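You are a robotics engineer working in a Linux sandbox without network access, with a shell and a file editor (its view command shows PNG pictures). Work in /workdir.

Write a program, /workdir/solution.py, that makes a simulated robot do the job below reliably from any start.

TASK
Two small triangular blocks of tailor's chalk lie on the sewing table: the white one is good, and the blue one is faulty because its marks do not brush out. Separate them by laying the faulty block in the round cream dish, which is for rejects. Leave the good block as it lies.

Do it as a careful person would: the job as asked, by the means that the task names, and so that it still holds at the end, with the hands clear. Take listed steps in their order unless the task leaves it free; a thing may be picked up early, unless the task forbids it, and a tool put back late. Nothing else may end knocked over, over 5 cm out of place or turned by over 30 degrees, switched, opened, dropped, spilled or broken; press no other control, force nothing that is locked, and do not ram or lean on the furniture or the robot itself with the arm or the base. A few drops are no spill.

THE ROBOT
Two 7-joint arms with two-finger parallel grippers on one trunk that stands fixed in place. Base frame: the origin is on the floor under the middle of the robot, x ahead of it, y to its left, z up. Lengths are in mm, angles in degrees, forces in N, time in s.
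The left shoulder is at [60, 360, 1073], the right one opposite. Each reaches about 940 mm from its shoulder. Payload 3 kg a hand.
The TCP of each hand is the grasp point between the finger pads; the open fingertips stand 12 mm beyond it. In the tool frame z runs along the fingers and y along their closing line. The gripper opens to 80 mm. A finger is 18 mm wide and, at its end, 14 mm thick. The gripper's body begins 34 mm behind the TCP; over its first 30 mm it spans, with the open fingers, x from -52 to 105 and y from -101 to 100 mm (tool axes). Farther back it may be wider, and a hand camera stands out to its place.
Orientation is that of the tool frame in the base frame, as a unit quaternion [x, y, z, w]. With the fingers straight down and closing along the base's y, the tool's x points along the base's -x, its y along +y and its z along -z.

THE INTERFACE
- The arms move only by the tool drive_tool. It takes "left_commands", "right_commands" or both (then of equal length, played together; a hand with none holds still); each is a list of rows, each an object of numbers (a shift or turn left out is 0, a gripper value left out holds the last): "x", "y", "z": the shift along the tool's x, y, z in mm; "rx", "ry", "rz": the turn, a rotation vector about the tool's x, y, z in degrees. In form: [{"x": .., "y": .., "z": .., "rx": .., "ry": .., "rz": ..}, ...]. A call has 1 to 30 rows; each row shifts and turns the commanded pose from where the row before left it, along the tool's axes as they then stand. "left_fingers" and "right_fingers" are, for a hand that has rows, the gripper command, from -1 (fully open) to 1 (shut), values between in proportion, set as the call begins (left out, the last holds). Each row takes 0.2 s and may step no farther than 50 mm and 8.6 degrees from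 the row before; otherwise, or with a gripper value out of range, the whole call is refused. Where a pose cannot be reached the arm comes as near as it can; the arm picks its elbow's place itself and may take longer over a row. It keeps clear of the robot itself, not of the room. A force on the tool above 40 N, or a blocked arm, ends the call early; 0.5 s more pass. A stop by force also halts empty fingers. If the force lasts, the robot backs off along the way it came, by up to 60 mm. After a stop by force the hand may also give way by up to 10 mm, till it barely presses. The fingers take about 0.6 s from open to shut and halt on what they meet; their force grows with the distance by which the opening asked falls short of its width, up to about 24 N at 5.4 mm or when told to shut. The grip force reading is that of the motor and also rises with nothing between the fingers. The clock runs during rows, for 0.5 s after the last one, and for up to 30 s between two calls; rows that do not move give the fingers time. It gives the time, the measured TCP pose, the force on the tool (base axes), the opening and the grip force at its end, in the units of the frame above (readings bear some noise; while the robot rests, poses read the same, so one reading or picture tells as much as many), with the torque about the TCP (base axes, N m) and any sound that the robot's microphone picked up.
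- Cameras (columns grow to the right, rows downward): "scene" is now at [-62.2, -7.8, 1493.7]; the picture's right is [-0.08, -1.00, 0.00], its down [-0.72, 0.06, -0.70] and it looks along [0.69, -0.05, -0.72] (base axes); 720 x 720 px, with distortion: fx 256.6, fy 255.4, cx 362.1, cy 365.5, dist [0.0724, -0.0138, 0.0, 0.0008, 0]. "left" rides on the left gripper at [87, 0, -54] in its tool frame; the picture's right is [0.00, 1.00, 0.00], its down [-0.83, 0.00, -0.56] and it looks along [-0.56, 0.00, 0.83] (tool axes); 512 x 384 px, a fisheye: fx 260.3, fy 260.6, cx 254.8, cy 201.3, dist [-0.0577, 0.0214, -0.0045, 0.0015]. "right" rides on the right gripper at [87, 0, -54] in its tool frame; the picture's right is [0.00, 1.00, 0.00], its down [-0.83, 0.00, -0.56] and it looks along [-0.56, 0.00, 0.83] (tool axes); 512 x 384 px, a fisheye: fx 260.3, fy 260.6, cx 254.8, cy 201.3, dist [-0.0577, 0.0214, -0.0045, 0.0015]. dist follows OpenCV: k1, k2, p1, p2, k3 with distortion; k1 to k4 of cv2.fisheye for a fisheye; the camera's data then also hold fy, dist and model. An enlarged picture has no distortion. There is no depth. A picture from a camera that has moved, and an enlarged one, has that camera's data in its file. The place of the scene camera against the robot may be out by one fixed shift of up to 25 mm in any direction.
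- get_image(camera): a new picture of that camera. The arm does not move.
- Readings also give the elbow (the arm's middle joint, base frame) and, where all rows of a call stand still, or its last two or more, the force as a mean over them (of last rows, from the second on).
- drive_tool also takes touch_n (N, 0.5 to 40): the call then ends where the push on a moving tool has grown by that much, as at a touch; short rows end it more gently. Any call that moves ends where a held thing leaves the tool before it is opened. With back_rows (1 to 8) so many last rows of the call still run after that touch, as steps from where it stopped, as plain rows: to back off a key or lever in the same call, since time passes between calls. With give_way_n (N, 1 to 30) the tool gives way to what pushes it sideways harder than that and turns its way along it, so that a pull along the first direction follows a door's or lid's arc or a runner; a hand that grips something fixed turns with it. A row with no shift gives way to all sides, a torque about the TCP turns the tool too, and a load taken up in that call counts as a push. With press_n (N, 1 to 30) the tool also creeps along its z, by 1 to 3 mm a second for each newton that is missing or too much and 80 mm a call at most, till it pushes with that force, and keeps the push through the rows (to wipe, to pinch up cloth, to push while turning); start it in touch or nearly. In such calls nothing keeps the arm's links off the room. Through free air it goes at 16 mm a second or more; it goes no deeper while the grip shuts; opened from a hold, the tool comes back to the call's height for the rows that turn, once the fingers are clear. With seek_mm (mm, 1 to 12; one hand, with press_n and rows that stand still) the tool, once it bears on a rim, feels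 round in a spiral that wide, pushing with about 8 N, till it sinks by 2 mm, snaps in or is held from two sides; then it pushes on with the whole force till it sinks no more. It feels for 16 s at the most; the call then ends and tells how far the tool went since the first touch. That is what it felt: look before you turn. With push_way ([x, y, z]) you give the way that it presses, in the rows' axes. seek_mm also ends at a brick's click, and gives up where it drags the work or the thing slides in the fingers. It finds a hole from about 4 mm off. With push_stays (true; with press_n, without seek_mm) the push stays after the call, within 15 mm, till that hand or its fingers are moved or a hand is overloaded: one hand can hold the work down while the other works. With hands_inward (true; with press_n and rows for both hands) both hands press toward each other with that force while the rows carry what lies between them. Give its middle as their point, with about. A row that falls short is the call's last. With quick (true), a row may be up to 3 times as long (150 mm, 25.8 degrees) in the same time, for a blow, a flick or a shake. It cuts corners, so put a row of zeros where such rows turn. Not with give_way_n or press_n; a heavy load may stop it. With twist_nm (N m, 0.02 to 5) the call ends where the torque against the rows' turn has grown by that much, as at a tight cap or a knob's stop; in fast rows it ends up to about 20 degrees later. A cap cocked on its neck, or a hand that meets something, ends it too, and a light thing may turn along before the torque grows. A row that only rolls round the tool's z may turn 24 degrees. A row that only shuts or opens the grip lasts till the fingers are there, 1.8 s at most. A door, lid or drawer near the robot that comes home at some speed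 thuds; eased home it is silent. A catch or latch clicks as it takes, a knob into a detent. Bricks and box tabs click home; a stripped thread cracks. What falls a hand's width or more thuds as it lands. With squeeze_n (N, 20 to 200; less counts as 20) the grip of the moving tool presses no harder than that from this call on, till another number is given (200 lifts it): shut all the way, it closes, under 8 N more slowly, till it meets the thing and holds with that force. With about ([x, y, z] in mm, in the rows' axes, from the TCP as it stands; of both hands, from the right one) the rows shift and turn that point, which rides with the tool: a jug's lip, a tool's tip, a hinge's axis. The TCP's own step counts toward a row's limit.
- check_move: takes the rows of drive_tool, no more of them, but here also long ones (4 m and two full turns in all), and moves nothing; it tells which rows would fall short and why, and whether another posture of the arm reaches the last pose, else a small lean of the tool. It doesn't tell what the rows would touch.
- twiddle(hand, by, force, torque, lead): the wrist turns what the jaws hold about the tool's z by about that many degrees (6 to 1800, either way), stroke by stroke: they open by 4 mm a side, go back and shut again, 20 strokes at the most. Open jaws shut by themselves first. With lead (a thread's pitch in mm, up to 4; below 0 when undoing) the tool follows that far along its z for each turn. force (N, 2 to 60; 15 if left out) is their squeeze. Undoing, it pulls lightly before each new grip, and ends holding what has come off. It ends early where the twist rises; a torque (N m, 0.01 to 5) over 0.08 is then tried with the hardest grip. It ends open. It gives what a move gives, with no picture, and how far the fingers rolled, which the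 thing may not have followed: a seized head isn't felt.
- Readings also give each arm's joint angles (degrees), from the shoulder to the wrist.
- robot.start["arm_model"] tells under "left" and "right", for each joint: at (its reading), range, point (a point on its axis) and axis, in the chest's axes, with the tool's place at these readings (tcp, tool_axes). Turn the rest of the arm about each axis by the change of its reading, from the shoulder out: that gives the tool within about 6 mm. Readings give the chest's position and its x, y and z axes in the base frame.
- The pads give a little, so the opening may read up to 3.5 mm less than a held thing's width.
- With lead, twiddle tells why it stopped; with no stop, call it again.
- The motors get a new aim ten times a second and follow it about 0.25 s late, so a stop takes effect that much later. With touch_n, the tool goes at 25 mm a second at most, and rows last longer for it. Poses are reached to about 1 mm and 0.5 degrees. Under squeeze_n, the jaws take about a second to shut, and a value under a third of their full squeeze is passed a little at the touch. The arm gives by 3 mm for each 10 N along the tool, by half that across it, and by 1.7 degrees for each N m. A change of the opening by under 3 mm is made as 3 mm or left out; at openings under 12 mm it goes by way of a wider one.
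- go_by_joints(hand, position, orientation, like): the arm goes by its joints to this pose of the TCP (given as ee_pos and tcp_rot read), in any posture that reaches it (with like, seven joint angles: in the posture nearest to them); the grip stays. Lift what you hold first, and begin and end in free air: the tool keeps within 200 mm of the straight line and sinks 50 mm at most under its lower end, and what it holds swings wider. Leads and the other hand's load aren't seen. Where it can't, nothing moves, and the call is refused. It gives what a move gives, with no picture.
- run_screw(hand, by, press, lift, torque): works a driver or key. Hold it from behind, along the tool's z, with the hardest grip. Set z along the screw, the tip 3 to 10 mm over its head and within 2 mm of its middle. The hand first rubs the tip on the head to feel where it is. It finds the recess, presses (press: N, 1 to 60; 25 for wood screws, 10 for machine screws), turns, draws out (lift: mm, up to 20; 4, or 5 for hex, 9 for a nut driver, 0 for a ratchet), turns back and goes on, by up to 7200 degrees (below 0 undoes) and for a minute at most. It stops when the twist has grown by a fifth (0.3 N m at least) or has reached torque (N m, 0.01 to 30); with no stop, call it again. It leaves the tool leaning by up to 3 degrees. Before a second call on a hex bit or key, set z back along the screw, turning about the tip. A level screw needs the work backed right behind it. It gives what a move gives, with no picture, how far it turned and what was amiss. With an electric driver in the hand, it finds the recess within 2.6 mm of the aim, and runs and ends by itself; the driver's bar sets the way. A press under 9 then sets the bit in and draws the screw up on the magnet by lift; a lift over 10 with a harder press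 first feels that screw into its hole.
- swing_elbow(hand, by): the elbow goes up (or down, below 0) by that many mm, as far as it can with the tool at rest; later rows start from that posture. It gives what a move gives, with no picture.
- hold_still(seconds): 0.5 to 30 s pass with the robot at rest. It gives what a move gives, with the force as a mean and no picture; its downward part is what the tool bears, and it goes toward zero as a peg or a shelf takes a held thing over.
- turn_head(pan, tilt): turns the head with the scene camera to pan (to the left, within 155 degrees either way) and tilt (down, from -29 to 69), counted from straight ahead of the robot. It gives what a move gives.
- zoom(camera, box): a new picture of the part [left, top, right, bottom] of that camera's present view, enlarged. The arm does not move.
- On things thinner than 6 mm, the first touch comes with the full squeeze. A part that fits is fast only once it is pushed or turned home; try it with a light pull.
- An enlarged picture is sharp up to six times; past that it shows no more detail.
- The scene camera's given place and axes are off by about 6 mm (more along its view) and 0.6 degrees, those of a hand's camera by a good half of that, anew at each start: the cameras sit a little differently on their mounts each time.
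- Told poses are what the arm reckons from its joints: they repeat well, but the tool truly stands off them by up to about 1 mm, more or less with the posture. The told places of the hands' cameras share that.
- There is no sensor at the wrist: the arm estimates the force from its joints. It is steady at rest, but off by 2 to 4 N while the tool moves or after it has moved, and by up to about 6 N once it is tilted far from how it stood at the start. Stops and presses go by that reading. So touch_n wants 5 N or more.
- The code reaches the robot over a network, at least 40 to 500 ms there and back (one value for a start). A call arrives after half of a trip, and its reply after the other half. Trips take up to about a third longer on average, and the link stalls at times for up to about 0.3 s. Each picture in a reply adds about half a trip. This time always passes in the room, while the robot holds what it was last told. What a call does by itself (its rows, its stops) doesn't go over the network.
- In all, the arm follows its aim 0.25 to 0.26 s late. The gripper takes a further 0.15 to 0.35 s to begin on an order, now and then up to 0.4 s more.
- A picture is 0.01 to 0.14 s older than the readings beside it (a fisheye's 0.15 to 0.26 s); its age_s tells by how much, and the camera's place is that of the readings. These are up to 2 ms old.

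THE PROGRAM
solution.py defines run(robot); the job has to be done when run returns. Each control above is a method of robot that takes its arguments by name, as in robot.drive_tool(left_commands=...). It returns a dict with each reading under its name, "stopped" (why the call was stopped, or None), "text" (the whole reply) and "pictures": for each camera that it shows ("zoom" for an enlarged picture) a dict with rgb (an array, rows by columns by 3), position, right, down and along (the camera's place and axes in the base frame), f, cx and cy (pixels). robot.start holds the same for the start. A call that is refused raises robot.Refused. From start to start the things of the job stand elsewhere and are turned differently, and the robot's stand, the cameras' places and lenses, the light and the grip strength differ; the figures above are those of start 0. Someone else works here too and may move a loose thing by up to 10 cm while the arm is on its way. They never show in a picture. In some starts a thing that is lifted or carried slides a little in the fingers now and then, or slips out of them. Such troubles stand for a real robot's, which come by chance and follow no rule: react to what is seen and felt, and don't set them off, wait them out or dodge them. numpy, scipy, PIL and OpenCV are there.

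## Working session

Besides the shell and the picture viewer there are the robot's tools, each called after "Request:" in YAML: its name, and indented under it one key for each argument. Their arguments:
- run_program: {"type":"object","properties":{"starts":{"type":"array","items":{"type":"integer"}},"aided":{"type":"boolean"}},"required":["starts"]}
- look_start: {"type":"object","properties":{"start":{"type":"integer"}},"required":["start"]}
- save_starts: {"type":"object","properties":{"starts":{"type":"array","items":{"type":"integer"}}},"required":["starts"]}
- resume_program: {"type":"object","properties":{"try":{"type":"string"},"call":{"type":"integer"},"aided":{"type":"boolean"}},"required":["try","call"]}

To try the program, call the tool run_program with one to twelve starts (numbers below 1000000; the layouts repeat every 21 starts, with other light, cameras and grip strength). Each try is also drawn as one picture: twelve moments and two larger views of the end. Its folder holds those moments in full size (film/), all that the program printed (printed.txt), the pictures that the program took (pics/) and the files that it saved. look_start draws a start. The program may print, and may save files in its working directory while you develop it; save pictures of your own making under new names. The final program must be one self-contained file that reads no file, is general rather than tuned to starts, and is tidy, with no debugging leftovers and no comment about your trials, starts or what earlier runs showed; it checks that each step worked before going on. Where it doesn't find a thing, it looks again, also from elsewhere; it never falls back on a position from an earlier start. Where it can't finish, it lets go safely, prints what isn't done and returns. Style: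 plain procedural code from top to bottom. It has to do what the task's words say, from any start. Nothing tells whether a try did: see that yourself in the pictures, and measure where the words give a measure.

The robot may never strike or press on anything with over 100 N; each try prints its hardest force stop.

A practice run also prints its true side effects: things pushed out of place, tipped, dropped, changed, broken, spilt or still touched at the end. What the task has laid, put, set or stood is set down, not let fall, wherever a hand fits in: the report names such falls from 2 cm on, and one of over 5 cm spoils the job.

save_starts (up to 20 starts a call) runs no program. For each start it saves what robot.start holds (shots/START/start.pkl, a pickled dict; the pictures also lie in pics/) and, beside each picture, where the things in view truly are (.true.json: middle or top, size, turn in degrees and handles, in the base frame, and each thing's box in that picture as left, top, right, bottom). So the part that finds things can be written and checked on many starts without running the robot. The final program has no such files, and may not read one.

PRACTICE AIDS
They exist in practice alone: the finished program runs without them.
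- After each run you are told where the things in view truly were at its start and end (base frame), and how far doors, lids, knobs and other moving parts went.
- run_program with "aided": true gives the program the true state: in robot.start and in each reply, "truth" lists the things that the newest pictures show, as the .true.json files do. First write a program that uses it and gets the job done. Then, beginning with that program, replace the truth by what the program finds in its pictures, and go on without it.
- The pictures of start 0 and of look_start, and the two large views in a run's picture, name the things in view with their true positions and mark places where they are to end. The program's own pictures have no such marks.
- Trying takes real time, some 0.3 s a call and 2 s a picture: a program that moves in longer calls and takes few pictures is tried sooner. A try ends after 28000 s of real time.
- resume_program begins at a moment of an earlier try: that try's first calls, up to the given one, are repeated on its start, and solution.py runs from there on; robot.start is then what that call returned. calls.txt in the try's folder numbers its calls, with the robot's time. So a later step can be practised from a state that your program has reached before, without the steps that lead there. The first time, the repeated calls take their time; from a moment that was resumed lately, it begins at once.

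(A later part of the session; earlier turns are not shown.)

View /tmp/sheet_019_start438.png

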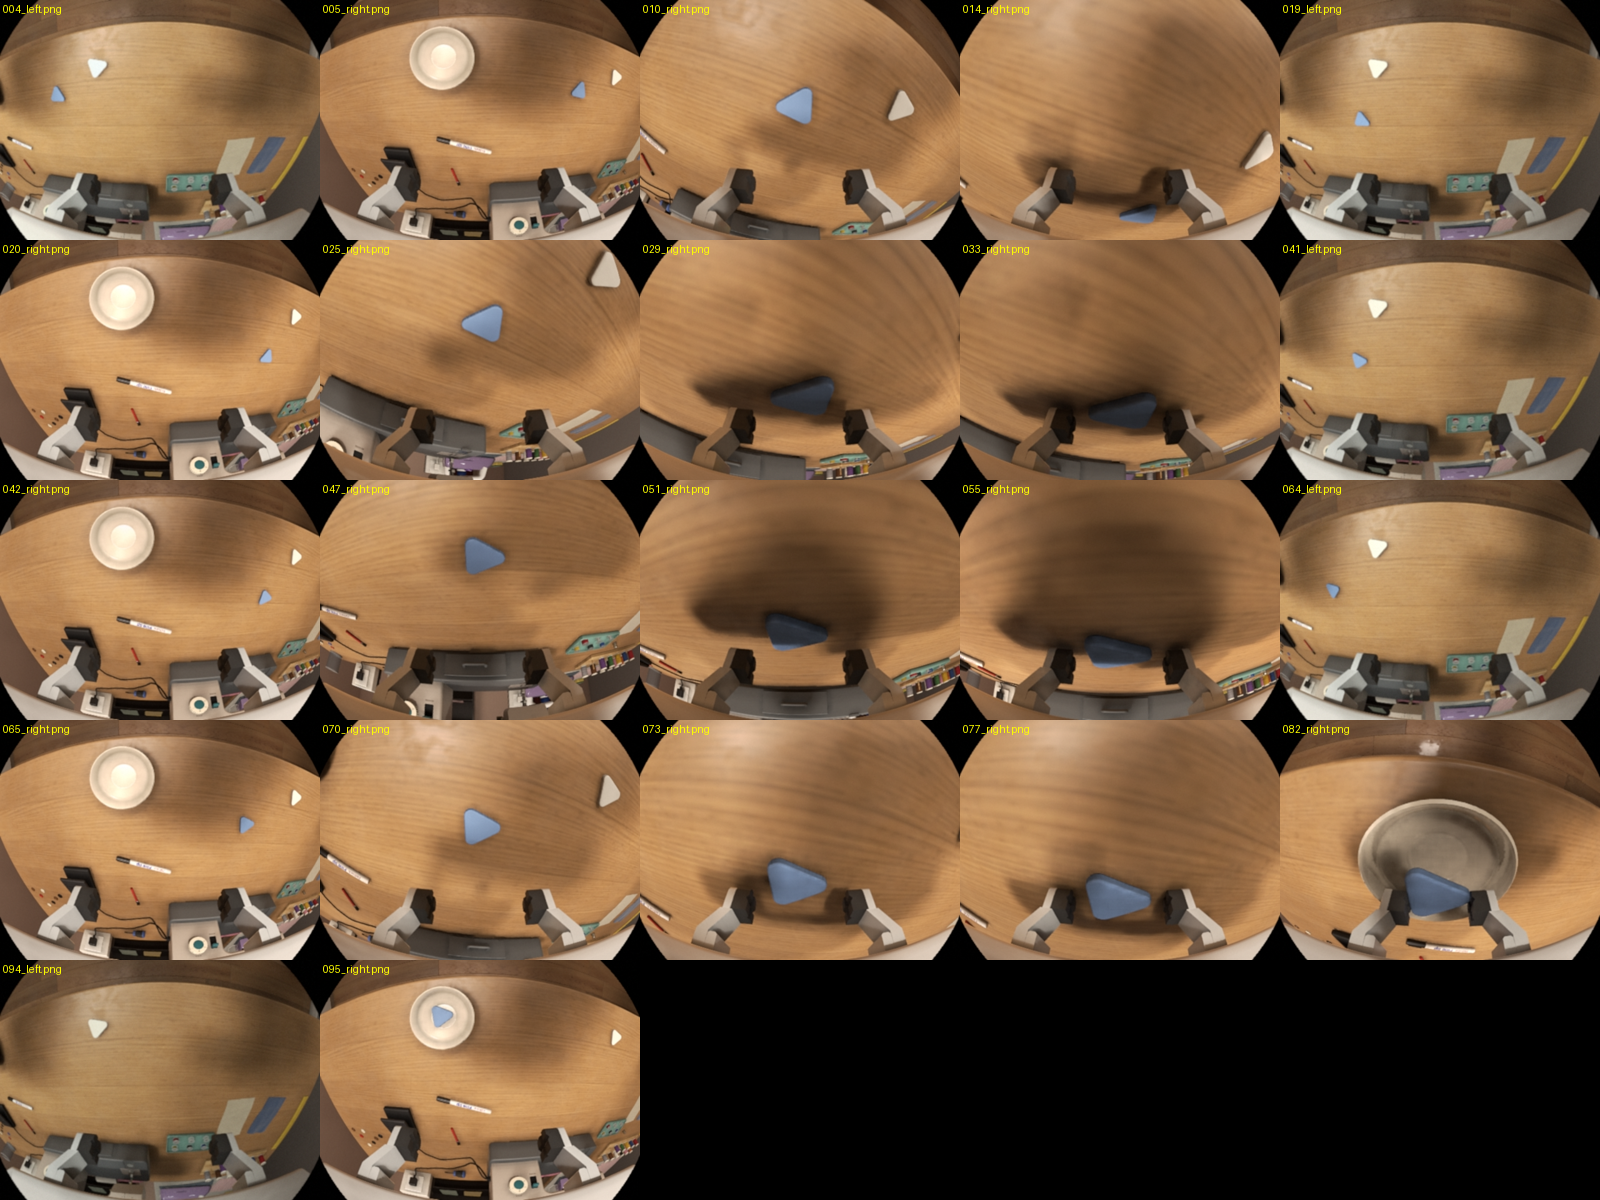

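View /tmp/sheet_019_start433.png

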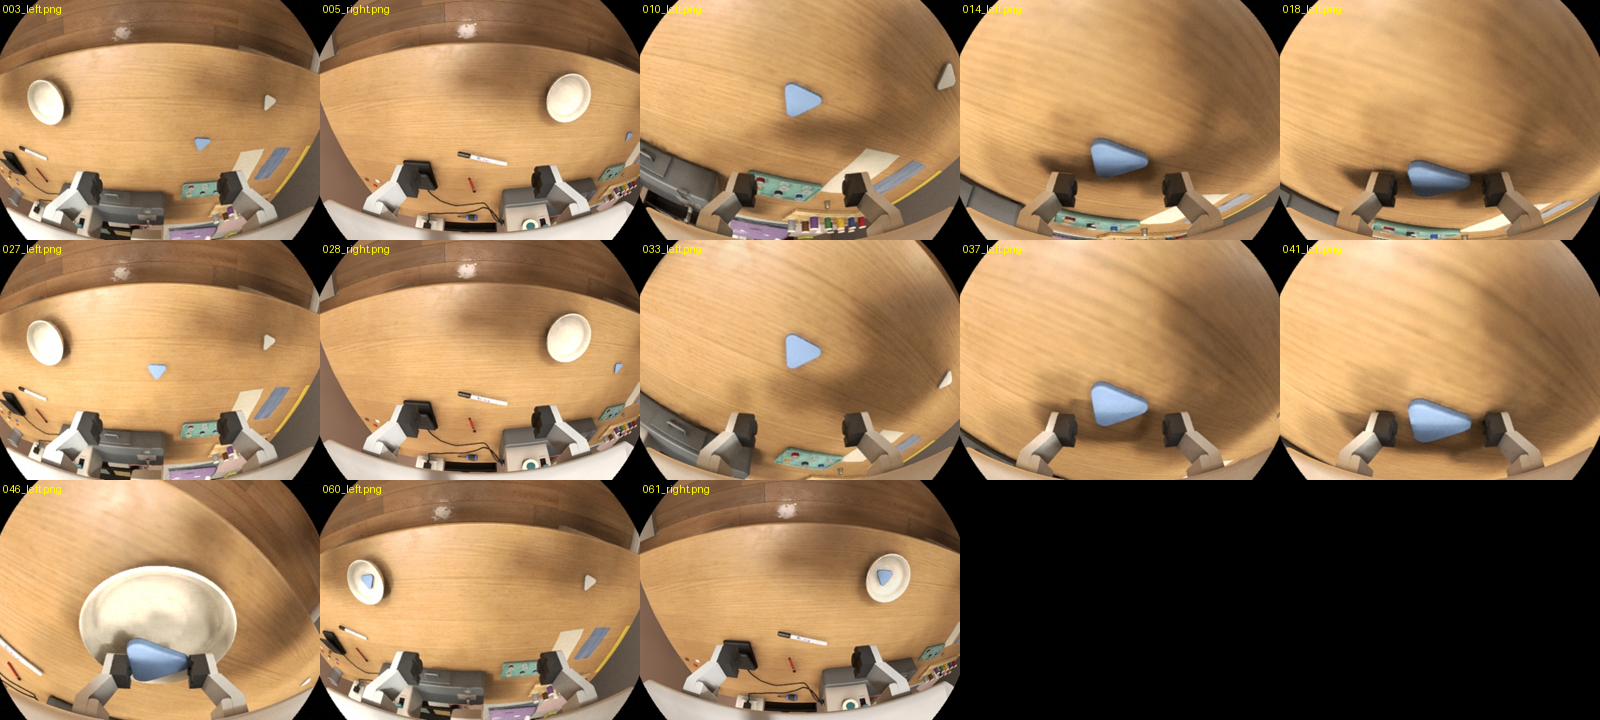

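```bash
cd /workdir && python3 - <<'EOF'
import glob
from PIL import Image, ImageDraw
ds=sorted(glob.glob('runs/018_start*')+glob.glob('runs/019_start*'))
W,H=300,225; C=6
im=Image.new('RGB',(W*C,H*4))
for i,d in enumerate(ds):
    f=Image.open(d+'/film.png').convert('RGB')
    t=f.crop((693,600,1227,1000)).resize((W,H)); ImageDraw.Draw(t).text((3,3),d[-3:],fill=(255,255,255))
    im.paste(t,((i%C)*W,(i//C)*H))
im.save('/tmp/ends.png')
EOF
for d in runs/018_start* runs/019_start*; do cmp $d/solution.py solution.py; done; echo same-checked
```

```text
same-checked
```

View /tmp/ends.png

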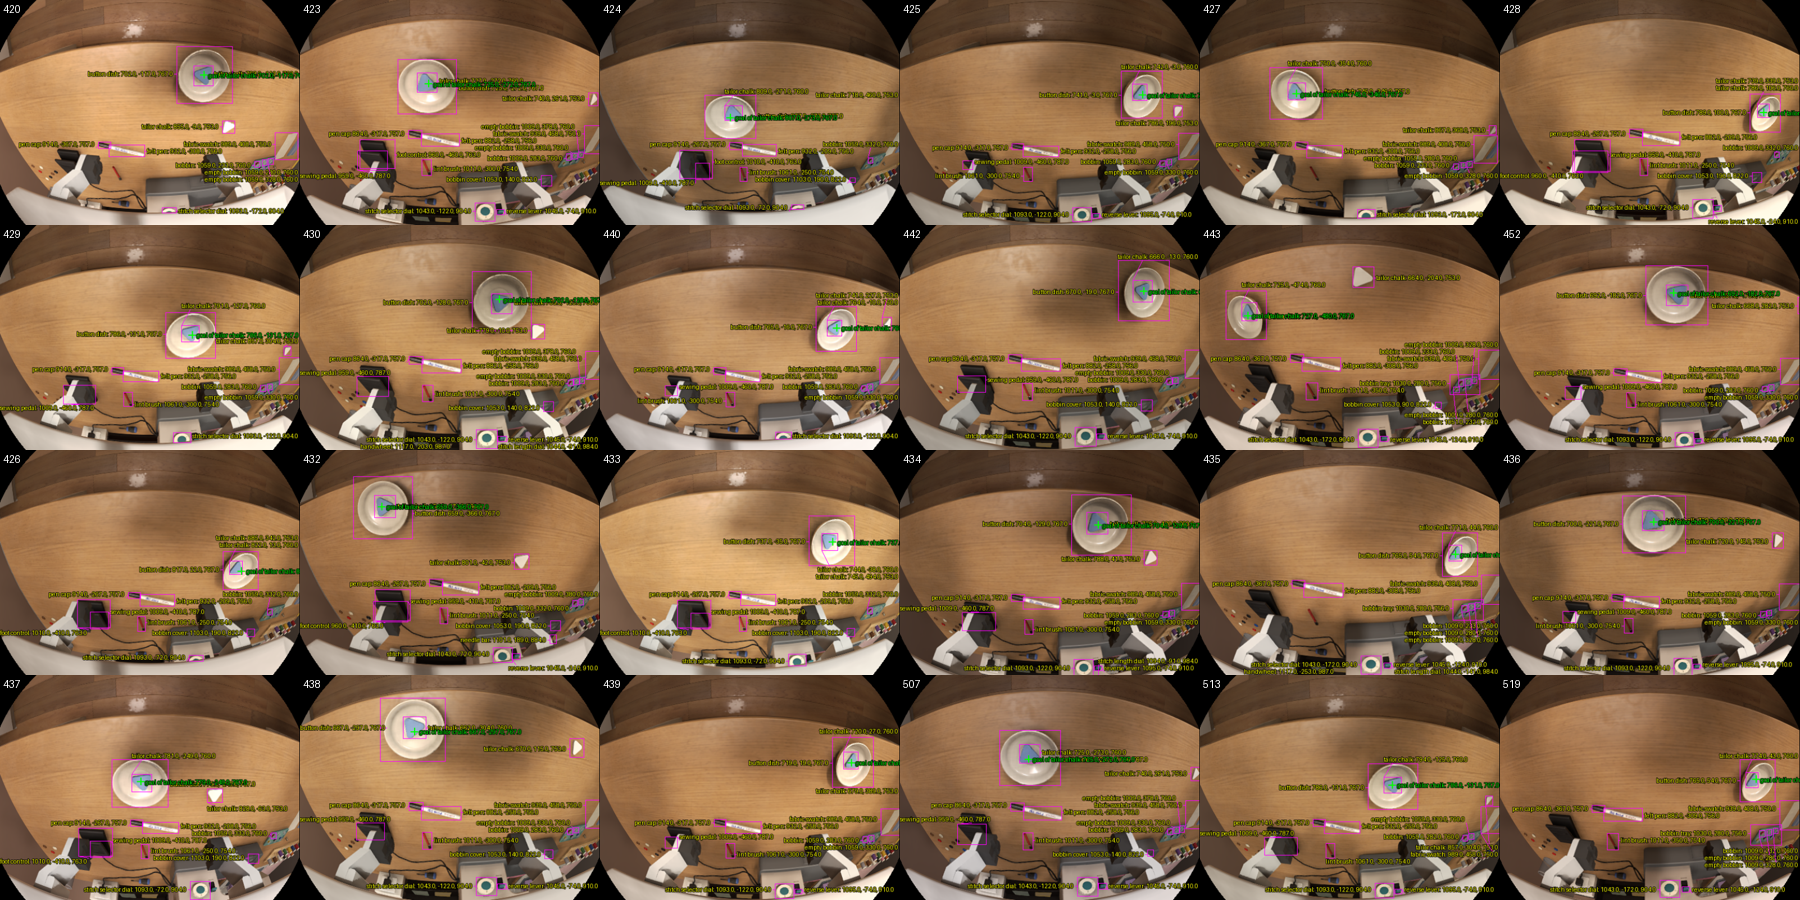

